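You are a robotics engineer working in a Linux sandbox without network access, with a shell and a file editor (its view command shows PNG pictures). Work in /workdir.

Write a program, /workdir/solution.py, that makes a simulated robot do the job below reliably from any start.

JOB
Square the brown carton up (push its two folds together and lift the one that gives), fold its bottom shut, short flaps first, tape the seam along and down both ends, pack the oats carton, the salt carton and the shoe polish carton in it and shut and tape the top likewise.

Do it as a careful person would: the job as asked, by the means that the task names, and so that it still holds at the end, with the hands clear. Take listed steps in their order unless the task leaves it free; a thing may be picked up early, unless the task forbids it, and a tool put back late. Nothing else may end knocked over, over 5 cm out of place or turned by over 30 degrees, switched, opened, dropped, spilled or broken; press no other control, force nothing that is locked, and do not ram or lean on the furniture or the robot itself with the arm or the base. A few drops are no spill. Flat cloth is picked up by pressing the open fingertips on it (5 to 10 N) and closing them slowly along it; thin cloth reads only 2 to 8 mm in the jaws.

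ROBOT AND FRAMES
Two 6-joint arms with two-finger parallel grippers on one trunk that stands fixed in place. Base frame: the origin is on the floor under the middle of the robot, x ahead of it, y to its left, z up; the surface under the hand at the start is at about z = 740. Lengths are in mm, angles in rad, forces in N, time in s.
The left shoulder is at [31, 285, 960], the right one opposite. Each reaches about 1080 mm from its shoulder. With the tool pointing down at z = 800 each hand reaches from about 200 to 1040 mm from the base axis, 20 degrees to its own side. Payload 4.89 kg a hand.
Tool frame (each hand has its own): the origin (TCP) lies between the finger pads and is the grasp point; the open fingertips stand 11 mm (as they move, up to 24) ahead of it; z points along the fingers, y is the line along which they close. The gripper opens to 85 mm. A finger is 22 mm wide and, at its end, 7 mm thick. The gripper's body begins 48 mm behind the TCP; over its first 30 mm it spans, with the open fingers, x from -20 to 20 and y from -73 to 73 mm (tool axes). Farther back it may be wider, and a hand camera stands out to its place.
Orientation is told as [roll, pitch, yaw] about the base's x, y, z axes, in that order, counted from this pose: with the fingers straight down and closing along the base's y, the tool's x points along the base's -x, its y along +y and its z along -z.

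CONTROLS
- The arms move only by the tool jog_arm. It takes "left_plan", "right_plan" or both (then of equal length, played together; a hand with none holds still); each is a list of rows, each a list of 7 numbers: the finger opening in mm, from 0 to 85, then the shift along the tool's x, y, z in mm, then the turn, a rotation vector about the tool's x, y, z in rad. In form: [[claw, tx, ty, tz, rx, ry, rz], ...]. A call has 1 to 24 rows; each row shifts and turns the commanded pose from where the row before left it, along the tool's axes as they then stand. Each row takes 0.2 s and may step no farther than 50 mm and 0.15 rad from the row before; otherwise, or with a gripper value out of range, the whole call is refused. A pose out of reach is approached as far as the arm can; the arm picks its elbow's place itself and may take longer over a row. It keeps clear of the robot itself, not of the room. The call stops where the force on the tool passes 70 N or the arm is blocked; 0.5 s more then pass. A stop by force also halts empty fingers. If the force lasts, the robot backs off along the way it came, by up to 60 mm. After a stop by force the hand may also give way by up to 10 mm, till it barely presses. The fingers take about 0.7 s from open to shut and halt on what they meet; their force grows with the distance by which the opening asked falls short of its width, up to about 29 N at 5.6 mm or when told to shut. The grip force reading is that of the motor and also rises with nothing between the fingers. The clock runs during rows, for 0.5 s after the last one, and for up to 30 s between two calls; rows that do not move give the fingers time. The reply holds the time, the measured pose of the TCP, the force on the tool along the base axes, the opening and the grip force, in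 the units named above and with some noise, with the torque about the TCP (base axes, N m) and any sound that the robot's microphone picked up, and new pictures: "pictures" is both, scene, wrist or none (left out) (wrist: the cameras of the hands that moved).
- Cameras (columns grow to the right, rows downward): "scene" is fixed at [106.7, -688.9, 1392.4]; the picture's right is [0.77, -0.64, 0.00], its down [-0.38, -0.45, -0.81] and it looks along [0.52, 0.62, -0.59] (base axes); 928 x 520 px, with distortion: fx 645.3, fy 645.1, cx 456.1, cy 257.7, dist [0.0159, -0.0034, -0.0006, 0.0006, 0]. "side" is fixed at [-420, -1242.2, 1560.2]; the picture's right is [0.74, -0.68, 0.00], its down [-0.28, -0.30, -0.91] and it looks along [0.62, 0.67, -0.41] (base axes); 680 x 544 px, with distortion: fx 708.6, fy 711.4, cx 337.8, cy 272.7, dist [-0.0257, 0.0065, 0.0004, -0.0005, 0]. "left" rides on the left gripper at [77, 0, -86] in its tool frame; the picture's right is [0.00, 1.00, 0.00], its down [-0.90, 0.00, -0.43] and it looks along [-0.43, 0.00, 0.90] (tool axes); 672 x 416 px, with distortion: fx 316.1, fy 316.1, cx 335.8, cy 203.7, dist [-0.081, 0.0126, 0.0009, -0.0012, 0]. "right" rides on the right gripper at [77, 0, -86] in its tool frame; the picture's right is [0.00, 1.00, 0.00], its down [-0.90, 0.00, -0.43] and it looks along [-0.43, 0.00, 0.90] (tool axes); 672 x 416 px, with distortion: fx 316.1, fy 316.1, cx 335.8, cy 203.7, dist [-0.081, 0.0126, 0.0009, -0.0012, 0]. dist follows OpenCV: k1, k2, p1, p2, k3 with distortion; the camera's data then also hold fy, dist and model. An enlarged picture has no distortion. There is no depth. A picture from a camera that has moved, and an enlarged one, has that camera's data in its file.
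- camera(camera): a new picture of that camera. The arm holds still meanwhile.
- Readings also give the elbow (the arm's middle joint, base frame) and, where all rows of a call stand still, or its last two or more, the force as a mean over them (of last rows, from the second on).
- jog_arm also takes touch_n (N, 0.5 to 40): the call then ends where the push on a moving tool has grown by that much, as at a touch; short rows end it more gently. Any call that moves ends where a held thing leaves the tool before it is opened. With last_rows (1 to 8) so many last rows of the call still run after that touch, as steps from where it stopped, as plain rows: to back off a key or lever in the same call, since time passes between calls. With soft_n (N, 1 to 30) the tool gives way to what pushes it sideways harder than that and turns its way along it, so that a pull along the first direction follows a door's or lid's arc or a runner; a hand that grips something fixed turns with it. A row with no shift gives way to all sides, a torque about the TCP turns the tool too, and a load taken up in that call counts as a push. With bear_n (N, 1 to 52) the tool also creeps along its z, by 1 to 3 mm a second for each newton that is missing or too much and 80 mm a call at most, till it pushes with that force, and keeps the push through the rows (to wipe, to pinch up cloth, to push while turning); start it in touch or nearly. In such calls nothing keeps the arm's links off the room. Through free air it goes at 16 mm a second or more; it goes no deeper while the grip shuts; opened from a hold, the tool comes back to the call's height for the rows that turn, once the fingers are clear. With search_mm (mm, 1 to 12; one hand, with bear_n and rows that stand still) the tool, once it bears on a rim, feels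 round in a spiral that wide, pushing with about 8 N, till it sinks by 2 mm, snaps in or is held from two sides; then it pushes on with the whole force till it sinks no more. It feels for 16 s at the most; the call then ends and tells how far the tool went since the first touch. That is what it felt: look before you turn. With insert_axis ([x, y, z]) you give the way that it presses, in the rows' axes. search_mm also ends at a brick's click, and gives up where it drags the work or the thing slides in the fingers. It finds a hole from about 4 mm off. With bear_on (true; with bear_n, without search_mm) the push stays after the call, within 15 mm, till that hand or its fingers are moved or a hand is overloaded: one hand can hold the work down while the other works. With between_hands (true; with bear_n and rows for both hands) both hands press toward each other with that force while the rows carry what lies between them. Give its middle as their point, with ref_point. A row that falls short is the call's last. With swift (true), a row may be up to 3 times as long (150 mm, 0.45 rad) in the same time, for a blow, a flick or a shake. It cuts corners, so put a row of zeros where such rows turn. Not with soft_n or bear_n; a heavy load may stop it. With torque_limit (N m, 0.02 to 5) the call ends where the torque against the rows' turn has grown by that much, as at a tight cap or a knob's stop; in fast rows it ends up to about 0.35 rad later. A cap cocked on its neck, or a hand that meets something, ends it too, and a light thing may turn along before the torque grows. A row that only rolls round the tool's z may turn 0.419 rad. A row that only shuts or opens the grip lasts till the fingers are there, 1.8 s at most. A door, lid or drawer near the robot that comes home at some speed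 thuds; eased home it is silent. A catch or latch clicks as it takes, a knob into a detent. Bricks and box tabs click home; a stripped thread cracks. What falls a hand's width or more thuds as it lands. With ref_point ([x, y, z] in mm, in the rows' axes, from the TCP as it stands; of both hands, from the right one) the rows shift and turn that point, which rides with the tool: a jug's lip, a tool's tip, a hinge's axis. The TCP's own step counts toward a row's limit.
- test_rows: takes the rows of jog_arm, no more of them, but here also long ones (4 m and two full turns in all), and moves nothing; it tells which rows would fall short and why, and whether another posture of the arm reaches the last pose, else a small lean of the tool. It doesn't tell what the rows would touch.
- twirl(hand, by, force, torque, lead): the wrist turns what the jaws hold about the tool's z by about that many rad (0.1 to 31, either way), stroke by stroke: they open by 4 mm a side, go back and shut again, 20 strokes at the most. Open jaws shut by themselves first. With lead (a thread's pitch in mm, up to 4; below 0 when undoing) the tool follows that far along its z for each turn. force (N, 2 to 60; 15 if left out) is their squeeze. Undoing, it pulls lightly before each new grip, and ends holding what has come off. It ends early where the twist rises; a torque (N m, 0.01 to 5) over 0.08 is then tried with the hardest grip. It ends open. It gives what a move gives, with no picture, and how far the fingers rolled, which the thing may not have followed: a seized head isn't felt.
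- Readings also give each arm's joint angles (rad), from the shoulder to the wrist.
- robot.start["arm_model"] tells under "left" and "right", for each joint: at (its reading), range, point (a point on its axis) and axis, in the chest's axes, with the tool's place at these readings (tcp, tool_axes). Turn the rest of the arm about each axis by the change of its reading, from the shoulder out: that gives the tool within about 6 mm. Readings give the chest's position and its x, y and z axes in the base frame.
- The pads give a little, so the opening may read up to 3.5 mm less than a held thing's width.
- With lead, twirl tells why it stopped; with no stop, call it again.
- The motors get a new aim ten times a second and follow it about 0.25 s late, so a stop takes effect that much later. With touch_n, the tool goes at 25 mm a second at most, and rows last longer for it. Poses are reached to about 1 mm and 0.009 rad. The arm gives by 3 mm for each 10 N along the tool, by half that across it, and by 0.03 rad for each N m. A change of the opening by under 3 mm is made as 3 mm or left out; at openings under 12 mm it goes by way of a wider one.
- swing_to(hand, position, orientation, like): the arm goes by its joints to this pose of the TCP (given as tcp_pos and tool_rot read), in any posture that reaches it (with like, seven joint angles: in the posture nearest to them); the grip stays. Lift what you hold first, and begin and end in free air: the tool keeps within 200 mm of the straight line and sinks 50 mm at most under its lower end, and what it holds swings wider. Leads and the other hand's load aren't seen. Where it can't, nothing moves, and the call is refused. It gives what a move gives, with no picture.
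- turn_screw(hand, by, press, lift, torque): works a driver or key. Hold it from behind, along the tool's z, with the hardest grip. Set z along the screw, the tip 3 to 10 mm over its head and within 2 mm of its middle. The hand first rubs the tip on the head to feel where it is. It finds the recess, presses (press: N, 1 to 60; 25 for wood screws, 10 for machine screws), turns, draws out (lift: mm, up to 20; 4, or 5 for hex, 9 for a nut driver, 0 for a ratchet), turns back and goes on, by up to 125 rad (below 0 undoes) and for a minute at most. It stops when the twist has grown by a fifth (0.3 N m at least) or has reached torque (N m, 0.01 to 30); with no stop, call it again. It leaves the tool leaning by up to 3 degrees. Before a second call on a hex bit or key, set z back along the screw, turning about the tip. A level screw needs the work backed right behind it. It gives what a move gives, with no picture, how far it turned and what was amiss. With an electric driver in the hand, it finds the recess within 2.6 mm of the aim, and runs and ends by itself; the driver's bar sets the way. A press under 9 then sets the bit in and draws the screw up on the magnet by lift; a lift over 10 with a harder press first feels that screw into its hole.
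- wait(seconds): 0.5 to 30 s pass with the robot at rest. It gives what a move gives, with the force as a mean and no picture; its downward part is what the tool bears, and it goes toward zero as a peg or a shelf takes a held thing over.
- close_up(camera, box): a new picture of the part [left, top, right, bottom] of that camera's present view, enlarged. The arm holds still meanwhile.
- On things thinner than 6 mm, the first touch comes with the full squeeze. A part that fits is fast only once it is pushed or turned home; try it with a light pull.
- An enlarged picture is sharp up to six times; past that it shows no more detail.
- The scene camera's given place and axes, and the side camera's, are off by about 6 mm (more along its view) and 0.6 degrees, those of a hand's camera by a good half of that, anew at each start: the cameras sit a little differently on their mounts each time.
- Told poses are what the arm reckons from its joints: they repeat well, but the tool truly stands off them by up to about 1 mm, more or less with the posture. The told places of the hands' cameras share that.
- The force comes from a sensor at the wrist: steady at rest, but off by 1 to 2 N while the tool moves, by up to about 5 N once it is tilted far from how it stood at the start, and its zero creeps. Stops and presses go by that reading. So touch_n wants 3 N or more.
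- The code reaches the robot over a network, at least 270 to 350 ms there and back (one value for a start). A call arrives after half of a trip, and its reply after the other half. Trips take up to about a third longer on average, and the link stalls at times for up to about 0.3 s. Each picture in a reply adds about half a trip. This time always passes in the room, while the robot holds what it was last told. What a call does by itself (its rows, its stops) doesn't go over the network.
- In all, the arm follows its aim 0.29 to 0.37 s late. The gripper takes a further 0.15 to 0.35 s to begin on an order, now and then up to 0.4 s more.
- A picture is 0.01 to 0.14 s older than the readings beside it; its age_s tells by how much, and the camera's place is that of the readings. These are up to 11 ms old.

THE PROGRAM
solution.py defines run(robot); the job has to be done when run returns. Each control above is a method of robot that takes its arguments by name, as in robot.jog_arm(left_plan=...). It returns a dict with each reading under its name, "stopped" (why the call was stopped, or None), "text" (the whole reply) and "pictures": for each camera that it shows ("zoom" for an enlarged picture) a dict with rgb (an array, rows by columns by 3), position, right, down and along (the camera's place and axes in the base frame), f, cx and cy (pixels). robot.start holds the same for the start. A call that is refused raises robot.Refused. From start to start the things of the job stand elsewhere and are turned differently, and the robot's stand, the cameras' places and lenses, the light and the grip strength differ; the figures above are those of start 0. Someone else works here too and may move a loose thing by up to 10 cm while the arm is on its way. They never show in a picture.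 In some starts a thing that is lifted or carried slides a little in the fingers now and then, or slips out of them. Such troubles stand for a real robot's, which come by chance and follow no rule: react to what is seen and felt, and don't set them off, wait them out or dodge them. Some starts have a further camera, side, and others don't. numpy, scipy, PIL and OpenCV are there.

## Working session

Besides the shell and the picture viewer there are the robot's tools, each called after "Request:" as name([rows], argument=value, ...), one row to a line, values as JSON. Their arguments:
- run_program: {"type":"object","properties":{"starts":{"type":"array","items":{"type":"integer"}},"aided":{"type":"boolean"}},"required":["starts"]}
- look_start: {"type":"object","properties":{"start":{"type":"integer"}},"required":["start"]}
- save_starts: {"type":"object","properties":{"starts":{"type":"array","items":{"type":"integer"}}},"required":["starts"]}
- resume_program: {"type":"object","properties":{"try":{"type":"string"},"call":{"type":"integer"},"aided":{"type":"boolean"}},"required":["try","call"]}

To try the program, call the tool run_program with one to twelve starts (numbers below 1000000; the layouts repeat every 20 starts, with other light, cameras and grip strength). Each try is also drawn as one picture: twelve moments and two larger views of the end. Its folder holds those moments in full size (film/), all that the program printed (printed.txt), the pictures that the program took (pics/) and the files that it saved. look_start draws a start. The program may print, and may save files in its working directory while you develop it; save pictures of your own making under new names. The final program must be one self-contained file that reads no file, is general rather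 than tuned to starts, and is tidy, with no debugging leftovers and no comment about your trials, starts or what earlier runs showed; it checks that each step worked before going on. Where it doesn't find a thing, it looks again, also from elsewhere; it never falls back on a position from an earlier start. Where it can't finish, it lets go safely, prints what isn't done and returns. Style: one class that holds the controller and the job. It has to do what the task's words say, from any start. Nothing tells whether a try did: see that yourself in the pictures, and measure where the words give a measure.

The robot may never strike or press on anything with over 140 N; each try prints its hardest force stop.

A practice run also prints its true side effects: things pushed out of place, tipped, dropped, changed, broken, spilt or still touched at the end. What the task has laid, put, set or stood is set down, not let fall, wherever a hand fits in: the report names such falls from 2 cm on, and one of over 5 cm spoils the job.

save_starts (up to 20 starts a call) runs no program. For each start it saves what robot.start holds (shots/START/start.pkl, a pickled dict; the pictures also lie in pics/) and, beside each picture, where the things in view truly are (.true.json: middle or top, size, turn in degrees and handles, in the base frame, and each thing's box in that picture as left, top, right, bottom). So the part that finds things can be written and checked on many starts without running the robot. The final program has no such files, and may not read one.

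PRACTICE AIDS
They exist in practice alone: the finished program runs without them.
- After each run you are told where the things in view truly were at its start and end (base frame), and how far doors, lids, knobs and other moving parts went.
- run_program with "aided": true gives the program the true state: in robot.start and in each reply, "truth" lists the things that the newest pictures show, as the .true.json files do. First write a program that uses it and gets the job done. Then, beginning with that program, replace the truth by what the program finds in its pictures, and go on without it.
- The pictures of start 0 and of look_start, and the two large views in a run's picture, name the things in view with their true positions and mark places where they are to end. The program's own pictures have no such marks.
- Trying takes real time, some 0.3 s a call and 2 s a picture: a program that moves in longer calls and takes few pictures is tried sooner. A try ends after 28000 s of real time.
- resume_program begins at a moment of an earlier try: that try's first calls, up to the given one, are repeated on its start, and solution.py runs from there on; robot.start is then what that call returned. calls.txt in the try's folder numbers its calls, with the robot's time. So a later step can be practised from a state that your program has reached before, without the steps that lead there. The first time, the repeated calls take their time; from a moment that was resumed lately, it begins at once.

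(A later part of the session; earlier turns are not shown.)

View /workdir/tmp/m0.png

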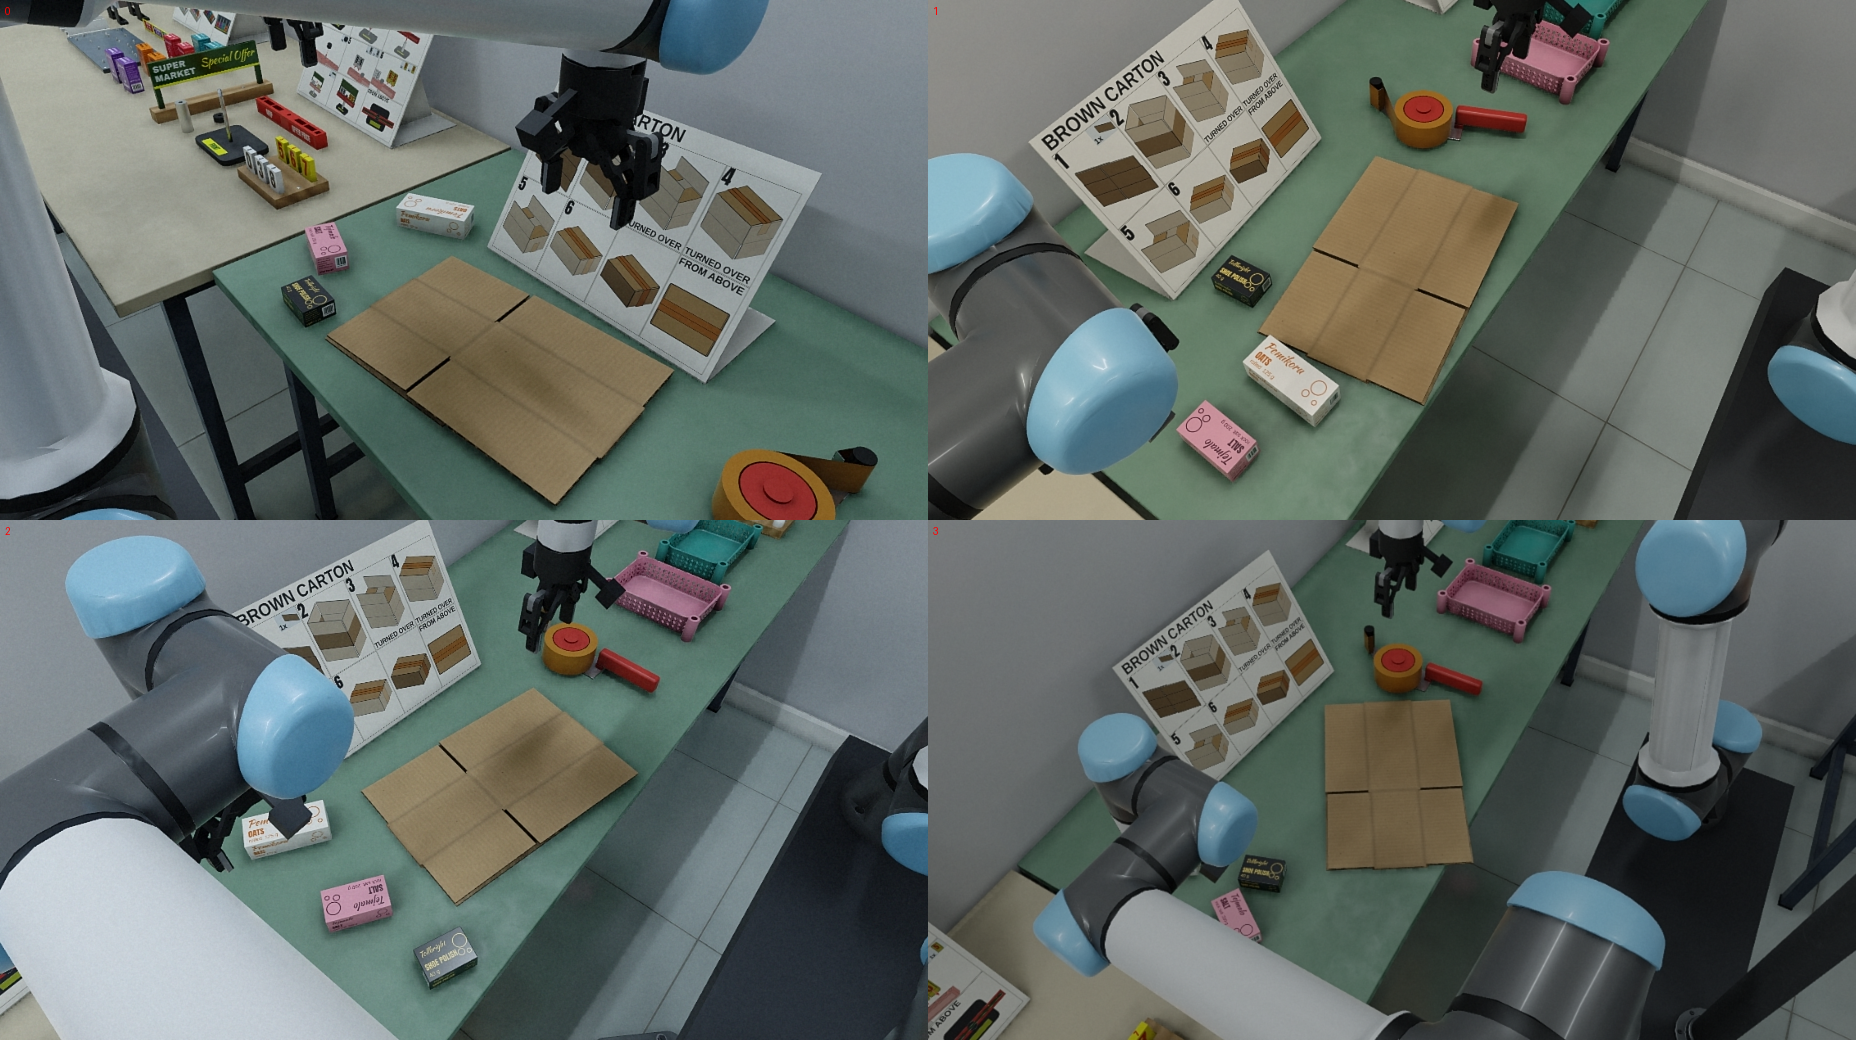

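View /workdir/tmp/m4.png

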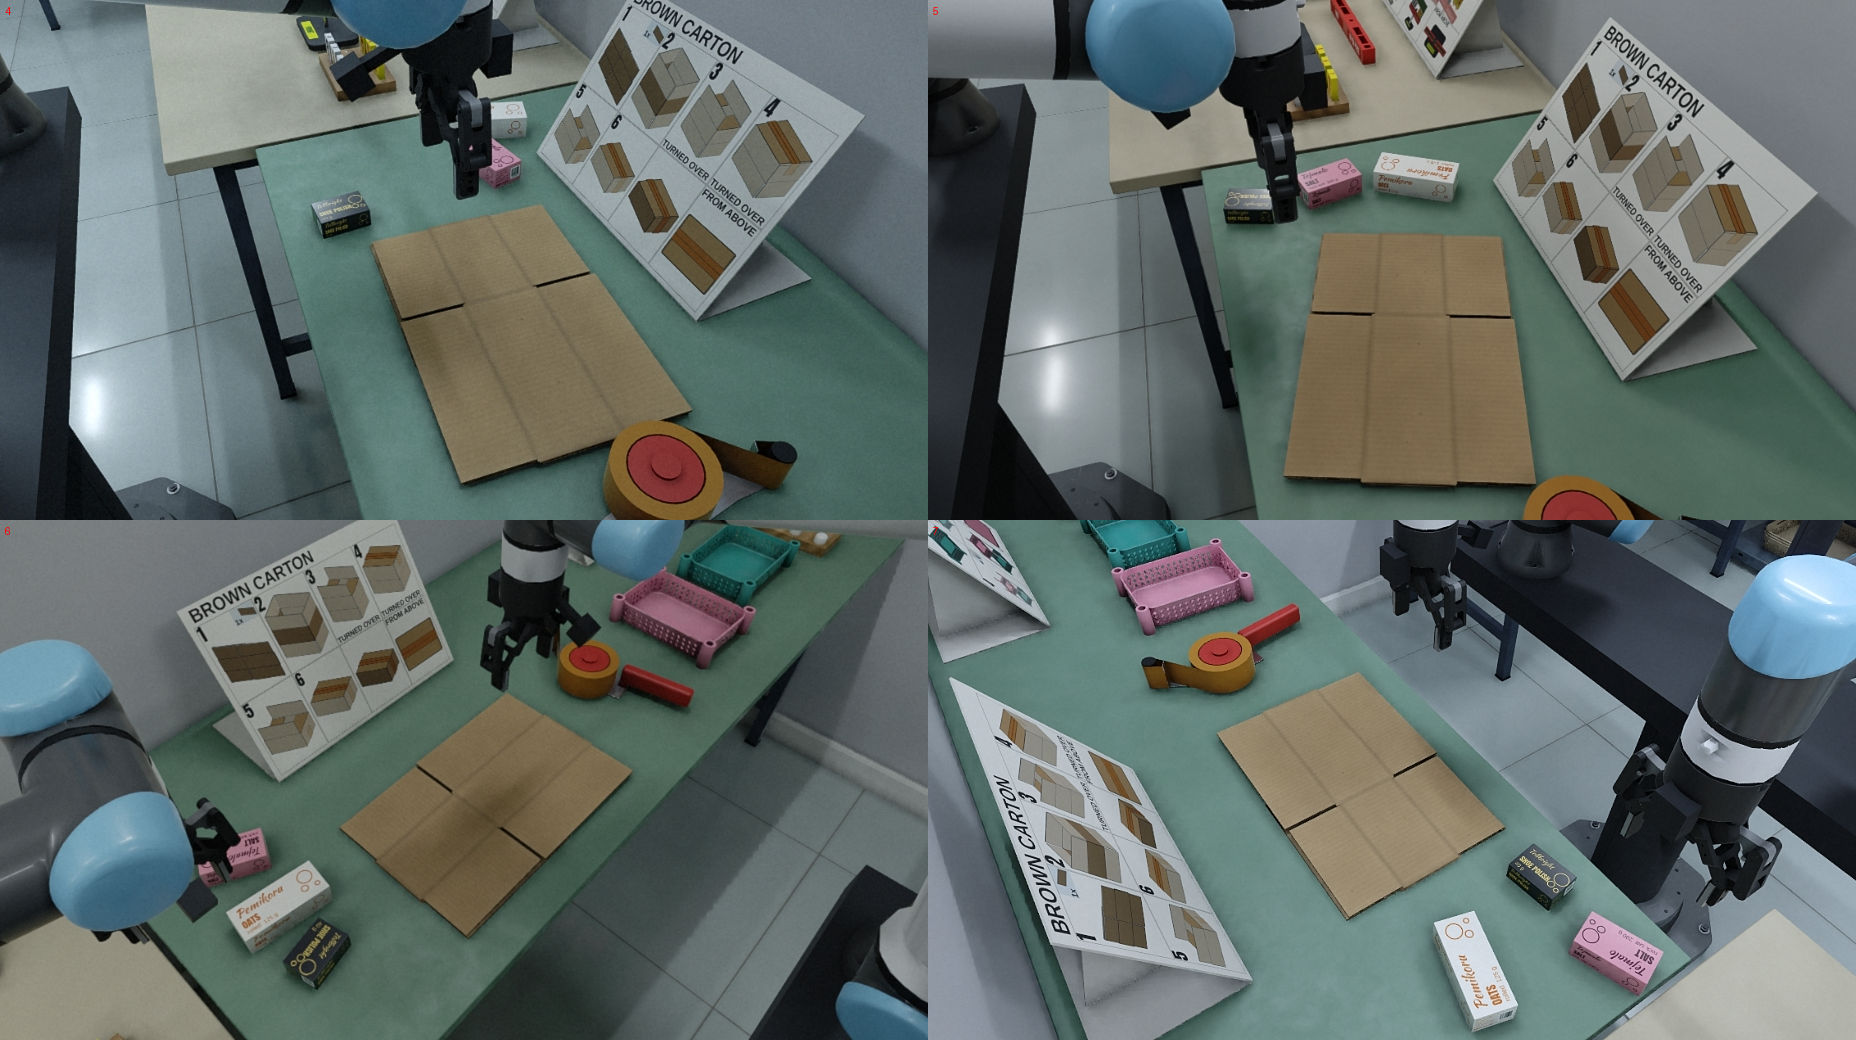

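View /workdir/tmp/m8.png

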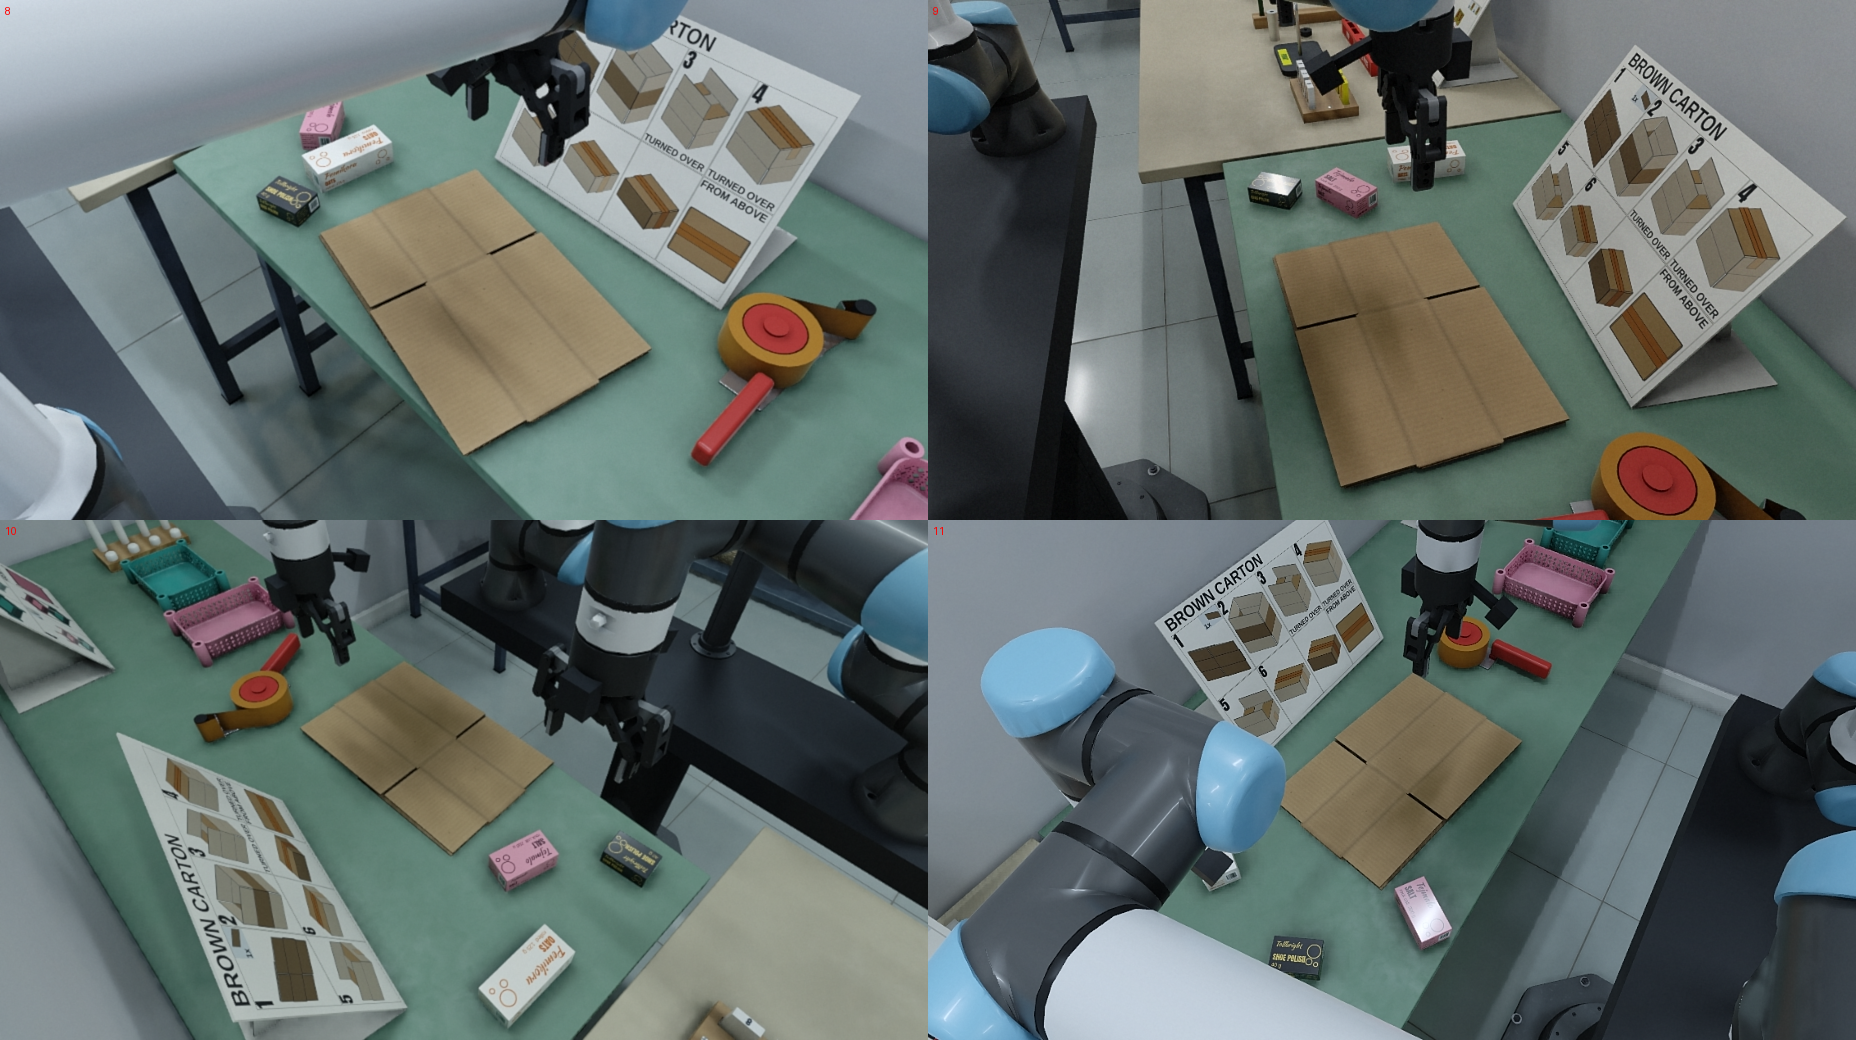

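View /workdir/tmp/m12.png

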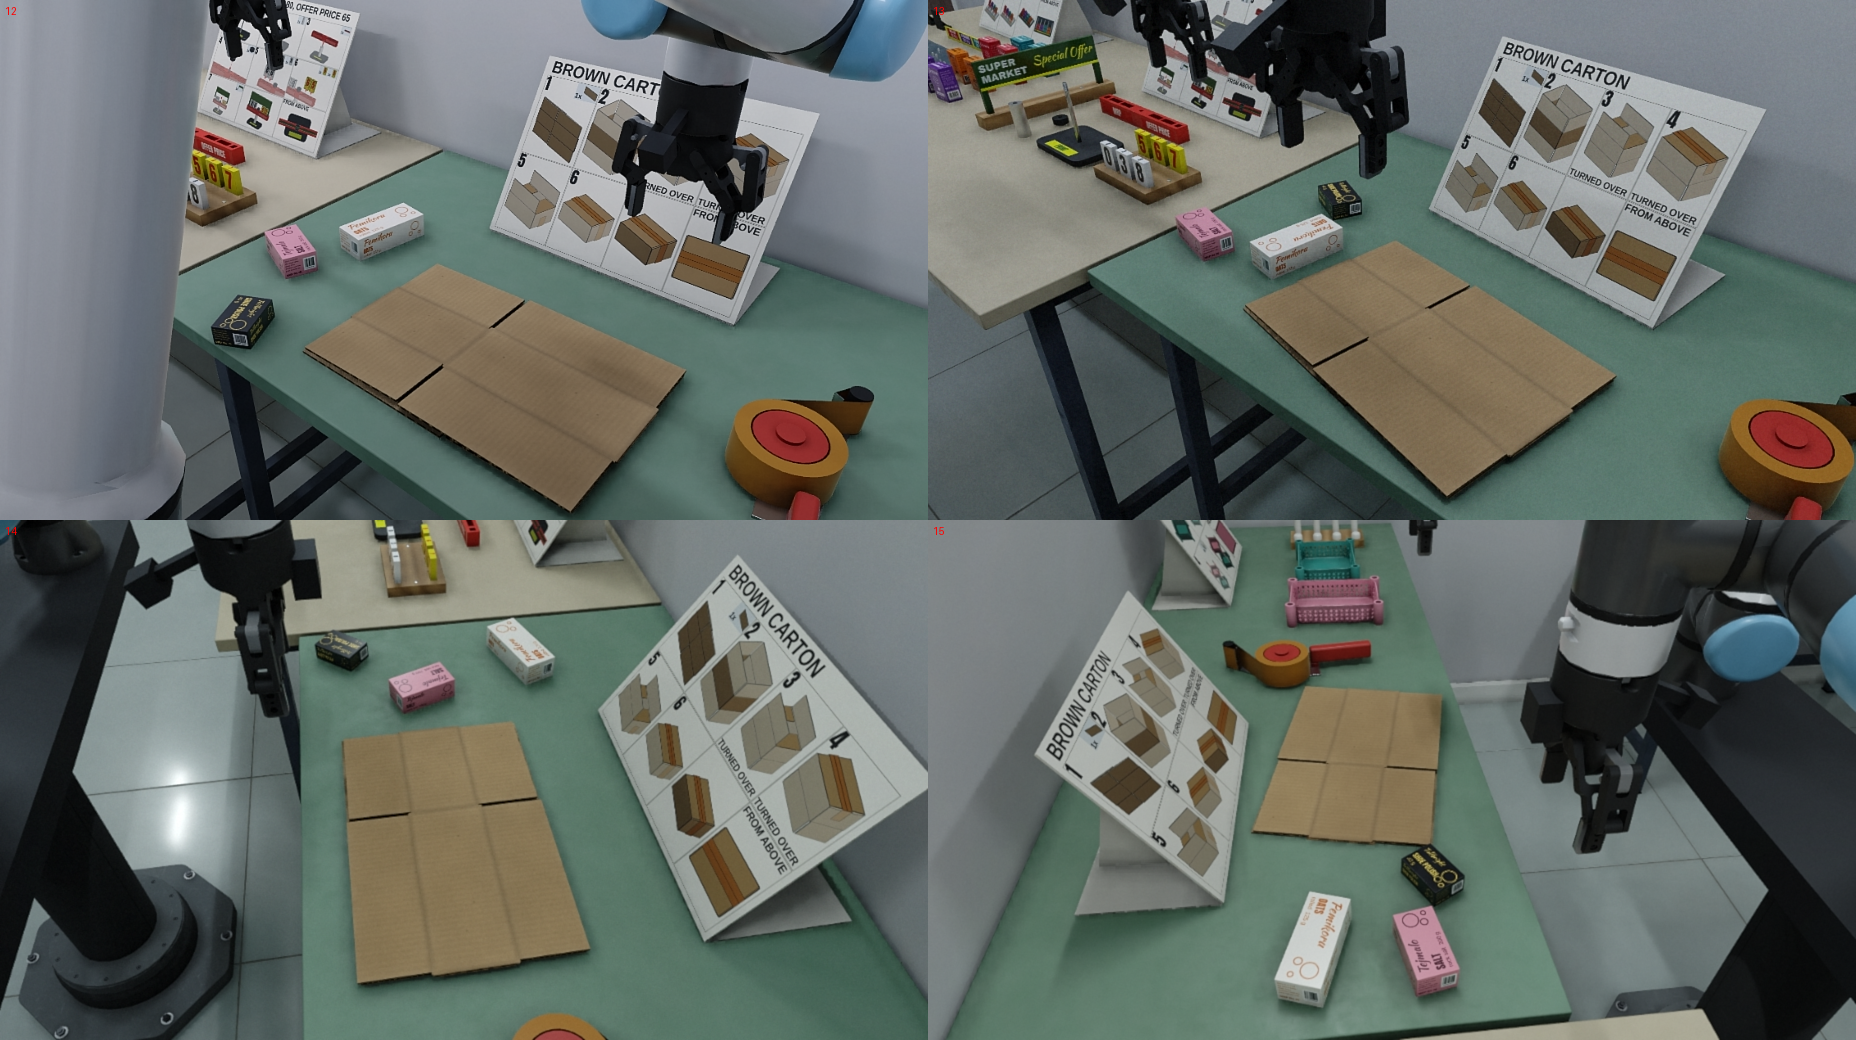

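View /workdir/tmp/m16.png

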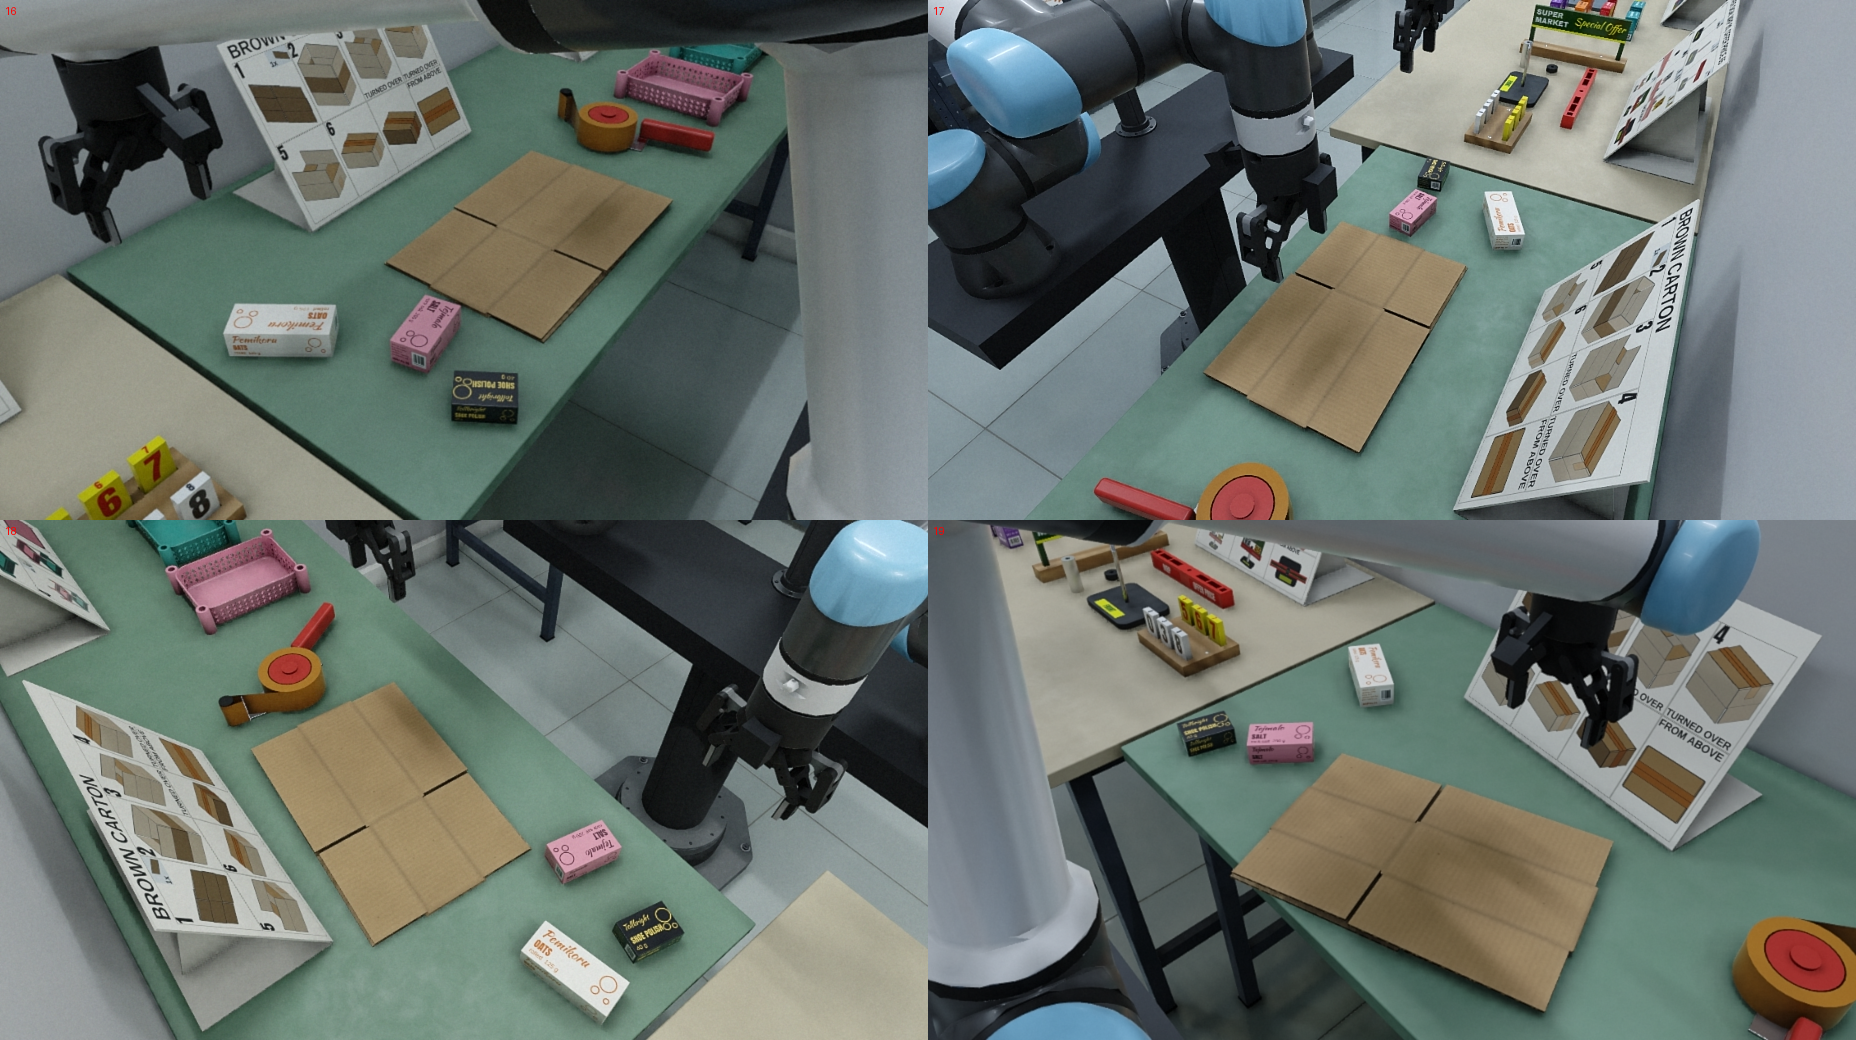

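```bash
cd /workdir
cat > lib.py <<'E'
import numpy as np, cv2, pickle
from scipy.spatial.transform import Rotation as Rot, Slerp
R0=np.diag([-1.,1.,-1.])
def A(*a): return np.array(a,float)
def unit(v): v=np.asarray(v,float); return v/np.linalg.norm(v)
def rpy2R(r): return Rot.from_euler('xyz',r).as_matrix()@R0
def R2rpy(R): return Rot.from_matrix(R@R0).as_euler('xyz')
def rot(axis,deg): return Rot.from_rotvec(unit(axis)*np.radians(deg)).as_matrix()
def frame(z,y):
    z=unit(z); y=np.asarray(y,float); y=unit(y-z*(y@z)); return np.column_stack([np.cross(y,z),y,z])
X,Y,Z=np.eye(3)
np.set_printoptions(precision=1,suppress=True,linewidth=200)
class Bot:
    def __init__(s,robot):
        s.r=robot; s.last=robot.start; s.n=0
        s.cmd={h:s.meas(h) for h in('left','right')}
        s.gap={h:min(85,max(0,s.last[h+'_finger_gap'])) for h in('left','right')}
    def meas(s,h): return np.array(s.last[h+'_tcp_pos'],float),rpy2R(s.last[h+'_tool_rot'])
    def force(s,h): return np.array(s.last[h+'_ft_force'],float)
    def rows(s,paths,mm,rad):
        cur={h:s.cmd[h] for h in paths}; out={h:[] for h in paths}; poses={h:[] for h in paths}
        for i in range(max(len(p) for p in paths.values())):
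            tg={}; n=1
            for h,p in paths.items():
                w=p[min(i,len(p)-1)]
                P=cur[h][0] if w[0] is None else np.array(w[0],float); R=cur[h][1] if w[1] is None else w[1]
                if len(w)>2 and w[2] is not None: s.gap[h]=w[2]
                rv=Rot.from_matrix(cur[h][1].T@R).as_rotvec(); tg[h]=(P,R,rv)
                n=max(n,int(np.ceil(np.linalg.norm(P-cur[h][0])/mm-1e-6)),int(np.ceil(np.linalg.norm(rv)/rad-1e-6)))
            for h in paths:
                P,R,rv=tg[h]; d=(P-cur[h][0])/n; Rc=cur[h][1]; Pc=cur[h][0]; dR=Rot.from_rotvec(rv/n).as_matrix()
                for k in range(n):
                    out[h].append([float(s.gap[h]),*map(float,Rc.T@d),*map(float,rv/n)]); Rc=Rc@dR; Pc=Pc+d; poses[h].append((Pc,Rc))
                cur[h]=(P,R)
        return out,poses
    def go(s,left=None,right=None,mm=40,rad=0.14,pics=None,tag='',**kw):
        paths={h:(p if isinstance(p,list) else [p]) for h,p in(('left',left),('right',right)) if p is not None}
        rows,poses=s.rows(paths,mm,rad); n=len(next(iter(rows.values())))
        for i in range(0,n,24):
            a={h+'_plan':r[i:i+24] for h,r in rows.items()}
            if pics and i+24>=n: a['pictures']=pics
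            s.last=s.r.jog_arm(**a,**kw)
            for h in paths: s.cmd[h]=poses[h][min(n,i+24)-1]
            if s.last['stopped'] or any(k in kw for k in('bear_n','soft_n')):
                for h in paths: s.cmd[h]=s.meas(h)
            if s.last['stopped']: break
        s.log(tag,paths)
        return s.last['stopped']
    def log(s,tag,hs=('left','right')):
        t=f"[{s.last['time_s']:.1f}] {tag}"
        for h in hs:
            P,R=s.meas(h); e=np.degrees(Rot.from_matrix(R@s.cmd[h][1].T).as_rotvec())
            t+=f" | {h[0]} {P} err {P-s.cmd[h][0]} {np.linalg.norm(e):.1f}d F {s.force(h)} gap {s.last[h+'_finger_gap']}"
        if s.last['stopped']: t+=' STOP '+str(s.last['stopped'])
        for k in s.last:
            if 'sound' in k or 'heard' in k: t+=f' {k}: {s.last[k]}'
        print(t)
    def grip(s,h,g):
        s.gap[h]=g; s.last=s.r.jog_arm(**{h+'_plan':[[g,0,0,0,0,0,0]]}); s.log(f'grip {g}',[h])
    def cam(s,c):
        r=s.r.camera(camera=c); s.lastcam=r; return r['pictures'][c]
    def truth(s,r=None):
        r=r or s.last; t=r.get('truth') or []
        if isinstance(t,dict): t=t['things']
        return {x['name']:x for x in t}
E
cat > mk.sh <<'E'
#!/bin/bash
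cat lib.py "$@" > solution.py
E
chmod +x mk.sh
cat > e1.py <<'E'
def look(b,h,pos,target,up=None):
    # camera at pos looking at target
    al=unit(A(*target)-A(*pos)); r=unit(np.cross(-Z,al)) if up is None else unit(np.cross(-A(*up),al)); d=np.cross(al,r)
    C=np.column_stack([r,d,al]); Ct=np.column_stack([A(0,1,0),unit([-.9,0,-.43]),unit([-.43,0,.9])])
    R=C@Ct.T
    return A(*pos)-R@A(77,0,-86),R
def run(robot):
    b=Bot(robot)
    print(robot.start.keys()); print(robot.start.get('truth'))
    robot.close_up(camera='scene',box=[480,20,830,340])
    b.go(right=([560,-570,1000],R0),pics='wrist',tag='gun')
    print(b.last['text']); print(b.last.keys()); print(b.truth().get('red tape gun'))
    b.go(right=([700,-570,900],R0),pics='wrist',tag='gun')
    b.go(right=([780,-570,860],R0),pics='wrist',tag='gun')
    robot.close_up(camera='right',box=[200,60,460,260])
    b.go(right=([700,-570,950],R0))
    b.go(right=([740,-450,830],rot(Z,-90)@rot(Y,-30)@R0),pics='wrist',tag='gun')
    b.go(right=([700,-570,950],R0))
    b.go(right=([740,-660,830],rot(Z,90)@rot(Y,-30)@R0),pics='wrist',tag='gun')
    b.go(right=([700,-570,950],R0))
    b.go(right=([550,-470,800],rot(Z,90)@rot(Y,-35)@R0),pics='wrist',tag='fold')
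    b.go(right=([550,-470,950],R0))
    b.go(right=([600,-220,950],rot(Y,-45)@R0),pics='wrist',tag='leaf')
    robot.close_up(camera='right',box=[150,0,522,230])
E
./mk.sh e1.py
```

```text
(no output)
```

Request:
run_program(starts=[12], aided=true)

```text
start 12: the program ran to its end; ended at 33 s after 14 calls; force stops 0; side effects: none; picture: runs/002_start12/film.png
truly, at the start (base frame, mm): brown carton middle [595.0, -130.0, 742.0], turned -90.0 degrees; oats carton middle [731.0, 108.0, 760.0], turned -9.0 degrees; brown carton inside top [550.0, -130.0, 828.0], turned -90.0 degrees; salt carton middle [596.0, 176.0, 758.0], turned 69.0 degrees; shoe polish carton middle [440.0, 84.0, 755.0], turned -153.0 degrees; brown carton right top flap middle [685.0, -335.0, 745.0], turned to -0.0 degrees (shut 90.0, open 0.0); brown carton back top flap middle [689.0, -300.0, 752.0], turned to 0.0 degrees (shut 90.0, open 0.0); brown carton right wall middle [595.0, -335.0, 745.0], turned to 2.0 degrees (shut 90.0, open 0.0); brown carton back wall middle [595.0, -300.0, 752.0], turned to 178.0 degrees (shut 90.0, open 0.0); red tape gun middle [619.0, -571.0, 769.0], turned 10.0 degrees; brown carton right bottom flap middle [505.0, -335.0, 745.0], turned to -0.0 degrees (shut 90.0, open 0.0); brown carton back bottom flap middle [501.0, -300.0, 752.0], turned to 0.0 degrees (shut 90.0, open 0.0); eight tile middle [590.0, 410.0, 777.0], turned -90.0 degrees; seven tile middle [660.0, 410.0, 777.0], turned -90.0 degrees; brown carton front top flap middle [689.0, -130.0, 742.0], turned to 0.0 degrees (shut 90.0, open 0.0); three tile middle [590.0, 460.0, 777.0], turned -90.0 degrees
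truly, at the end (base frame, mm): brown carton middle [595.0, -130.0, 742.0], turned -90.0 degrees; oats carton middle [731.0, 108.0, 760.0], turned -9.0 degrees; brown carton inside top [550.0, -130.0, 828.0], turned -90.0 degrees; salt carton middle [596.0, 176.0, 758.0], turned 69.0 degrees; shoe polish carton middle [440.0, 84.0, 755.0], turned -153.0 degrees; brown carton back wall middle [595.0, -300.0, 752.0], turned to 178.0 degrees (shut 90.0, open 0.0); brown carton back top flap middle [689.0, -300.0, 752.0], turned to 0.0 degrees (shut 90.0, open 0.0); brown carton right wall middle [595.0, -335.0, 745.0], turned to 2.0 degrees (shut 90.0, open 0.0); brown carton back bottom flap middle [501.0, -300.0, 752.0], turned to 0.0 degrees (shut 90.0, open 0.0); brown carton left wall middle [595.0, -95.0, 749.0], turned to 2.0 degrees (shut 90.0, open 0.0); brown carton front top flap middle [689.0, -130.0, 742.0], turned to 0.0 degrees (shut 90.0, open 0.0); brown carton front bottom flap middle [501.0, -130.0, 742.0], turned to 0.0 degrees (shut 90.0, open 0.0); brown carton right top flap middle [685.0, -335.0, 745.0], turned to -0.0 degrees (shut 90.0, open 0.0); brown carton left top flap middle [685.0, -95.0, 749.0], turned to 0.0 degrees (shut 90.0, open 0.0); brown carton right bottom flap middle [505.0, -335.0, 745.0], turned to -0.0 degrees (shut 90.0, open 0.0); brown carton left bottom flap middle [505.0, -95.0, 749.0], turned to 0.0 degrees (shut 90.0, open 0.0)
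truly, parts that move: brown carton right top flap turns from 90 (shut) to 0 (open) degrees: -0 at the start, -0 to -0 on the way, -0 at the end; brown carton back top flap turns from 90 (shut) to 0 (open) degrees: 0 at the start, 0 to 0 on the way, 0 at the end; brown carton right wall turns from 90 (shut) to 0 (open) degrees: 2 at the start, 2 to 2 on the way, 2 at the end; brown carton back wall turns from 90 (shut) to 0 (open) degrees: 178 at the start, 178 to 178 on the way, 178 at the end; brown carton right bottom flap turns from 90 (shut) to 0 (open) degrees: -0 at the start, -0 to -0 on the way, -0 at the end; brown carton back bottom flap turns from 90 (shut) to 0 (open) degrees: 0 at the start, 0 to 0 on the way, 0 at the end; brown carton front top flap turns from 90 (shut) to 0 (open) degrees: 0 at the start, 0 to 0 on the way, 0 at the end; brown carton front bottom flap turns from 90 (shut) to 0 (open) degrees: 0 at the start, 0 to 0 on the way, 0 at the end
]}, {'name': 'three tile', 'centre': [590.0, 460.0, 777.0], 'size': [36.0, 12.0, 62.0], 'yaw': -90.0, 'tilt': 0, 'foot_top_z': [746.0, 808.0]}]
[2.6] gun | r [ 559.9 -569.7 1000. ] err [-0.1  0.3  0. ] 0.2d F [ 1.1  0.3 -0.4] gap 85.0
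time_s: 2.6
left_tcp_pos: [617.9, 229.0, 1049.0]
left_tool_rot: [0.0, 0.0, 0.0]
left_ft_force: [-0.2, 0.0, 0.1]
left_ft_torque: [0.0, -0.04, 0.0]
left_finger_gap: 85.0
left_grip_force: 0.0
left_joint angles: [0.099, 0.216, 0.0, 1.571, 1.789, 1.571, 0.099]
left_elbow: [149.9, 404.1, 1375.0]
right_tcp_pos: [559.9, -569.7, 1000.0]
right_tool_rot: [0.002, -0.002, 0.0]
right_ft_force: [1.1, 0.3, -0.4]
right_ft_torque: [-0.02, 0.17, 0.0]
right_finger_gap: 85.0
right_grip_force: 0.2
right_joint angles: [-0.552, 0.091, 0.0, 1.848, 1.939, 1.567, -0.552]
right_elbow: [97.0, -433.9, 1383.1]
right joints allow a turn about the tool's z of: [3.491, -2.443]
chest position: [0.1, -0.3, 960.1]
chest axes: [[1.0, -0.0001, 0.0], [0.0001, 1.0, 0.0], [0.0, 0.0, 1.0]]
dict_keys(['stopped', 'text', 'time_s', 'left_tcp_pos', 'left_tool_rot', 'left_ft_force', 'left_ft_torque', 'left_finger_gap', 'left_grip_force', 'left_joint angles', 'left_elbow', 'right_tcp_pos', 'right_tool_rot', 'right_ft_force', 'right_ft_torque', 'right_finger_gap', 'right_grip_force', 'right_joint angles', 'right_elbow', "right joints allow a turn about the tool's z of", 'chest position', 'chest axes', 'truth', 'pictures'])
{'name': 'red tape gun', 'centre': [619.0, -571.0, 769.0], 'size': [307.0, 125.0, 58.0], 'yaw': 10.0, 'tilt': 0, 'foot_top_z': [740.0, 798.0], 'handles': [[530.0, -604.0, 769.0]]}
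[4.8] gun | r [ 700.1 -569.1  899.9] err [ 0.1  0.9 -0.1] 0.2d F [0.  0.5 0.1] gap 85.0
[6.6] gun | r [ 779.5 -569.9  860. ] err [-0.5  0.1  0. ] 0.2d F [-0.1  0.   0.3] gap 85.0
[9.1]  | r [ 700.1 -569.7  949.5] err [ 0.1  0.3 -0.5] 0.1d F [ 0.1  0.4 -0.1] gap 85.0
[12.6] gun | r [ 740.2 -449.5  830.1] err [0.2 0.5 0.1] 0.3d F [-0.3  0.7  2.4] gap 85.0
[16.2]  | r [ 700.4 -569.3  950.1] err [0.4 0.7 0.1] 0.2d F [ 0.5  0.  -0.3] gap 85.0
[19.6] gun | r [ 740.  -660.   830.3] err [-0.  -0.   0.3] 0.1d F [ 1.3  0.7 -2.4] gap 85.0
[23.2]  | r [ 700.3 -569.2  950. ] err [0.3 0.8 0. ] 0.1d F [-0.1 -0.1 -0.6] gap 85.0
[26.6] fold | r [ 550.2 -470.2  801.1] err [ 0.2 -0.2  1.1] 0.3d F [ 1.7 -0.5 -2.4] gap 85.0
[30.2]  | r [ 550.2 -469.7  950. ] err [0.2 0.3 0. ] 0.2d F [ 0.5 -0.4  0.2] gap 85.0
[32.6] leaf | r [ 600.2 -219.9  949.8] err [ 0.2  0.1 -0.2] 0.5d F [ 1.1  0.5 -1.7] gap 85.0
```

```bash
cd /workdir; ls runs/002_start12 runs/002_start12/pics runs/002_start12/film; cat runs/002_start12/calls.txt | cut -c1-150; cat > mont.py <<'E'
import sys
from PIL import Image, ImageDraw
import os
out,cols,w=sys.argv[1],int(sys.argv[2]),int(sys.argv[3]); fs=sys.argv[4:]
ims=[Image.open(f).convert('RGB') for f in fs]; ims=[i.resize((w,int(i.height*w/i.width)),Image.LANCZOS) for i in ims]
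h=max(i.height for i in ims); W=Image.new('RGB',(w*cols,h*((len(ims)+cols-1)//cols)))
for k,(i,f) in enumerate(zip(ims,fs)):
    ImageDraw.Draw(i).text((4,4),os.path.basename(f),fill='red'); W.paste(i,(k%cols*w,k//cols*h))
W.save(out)
E
```

```text
runs/002_start12:
calls.txt
film
film.png
pics
printed.txt
solution.py

runs/002_start12/film:
00_0s.png
01_7s.png
02_7s.png
03_13s.png
04_13s.png
05_20s.png
06_20s.png
07_27s.png
08_27s.png
09_33s.png
10_33s.png
11_33s.png

runs/002_start12/pics:
000_left.json
000_left.png
000_right.json
000_right.png
000_scene.json
000_scene.png
000_side.json
000_side.png
001_zoom.json
001_zoom.png
002_right.json
002_right.png
003_right.json
003_right.png
004_right.json
004_right.png
006_zoom.json
006_zoom.png
008_right.json
008_right.png
011_right.json
011_right.png
014_right.json
014_right.png
017_right.json
017_right.png
019_zoom.json
019_zoom.png
1 0.2 s close_up
2 2.6 s jog_arm
3 4.8 s jog_arm
4 6.6 s jog_arm
5 7.1 s close_up
6 9.1 s jog_arm
7 12.6 s jog_arm
8 16.2 s jog_arm
9 19.6 s jog_arm
10 23.2 s jog_arm
11 26.6 s jog_arm
12 30.2 s jog_arm
13 32.6 s jog_arm
14 33.2 s close_up
```

```bash
cd /workdir; P=runs/002_start12/pics; python3 mont.py tmp/a.png 2 900 $P/00{2,3,4,8}_right.png $P/01{1,4}_right.png; python3 mont.py tmp/b.png 2 900 $P/006_zoom.png $P/019_zoom.png
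```

```text
(no output)
```

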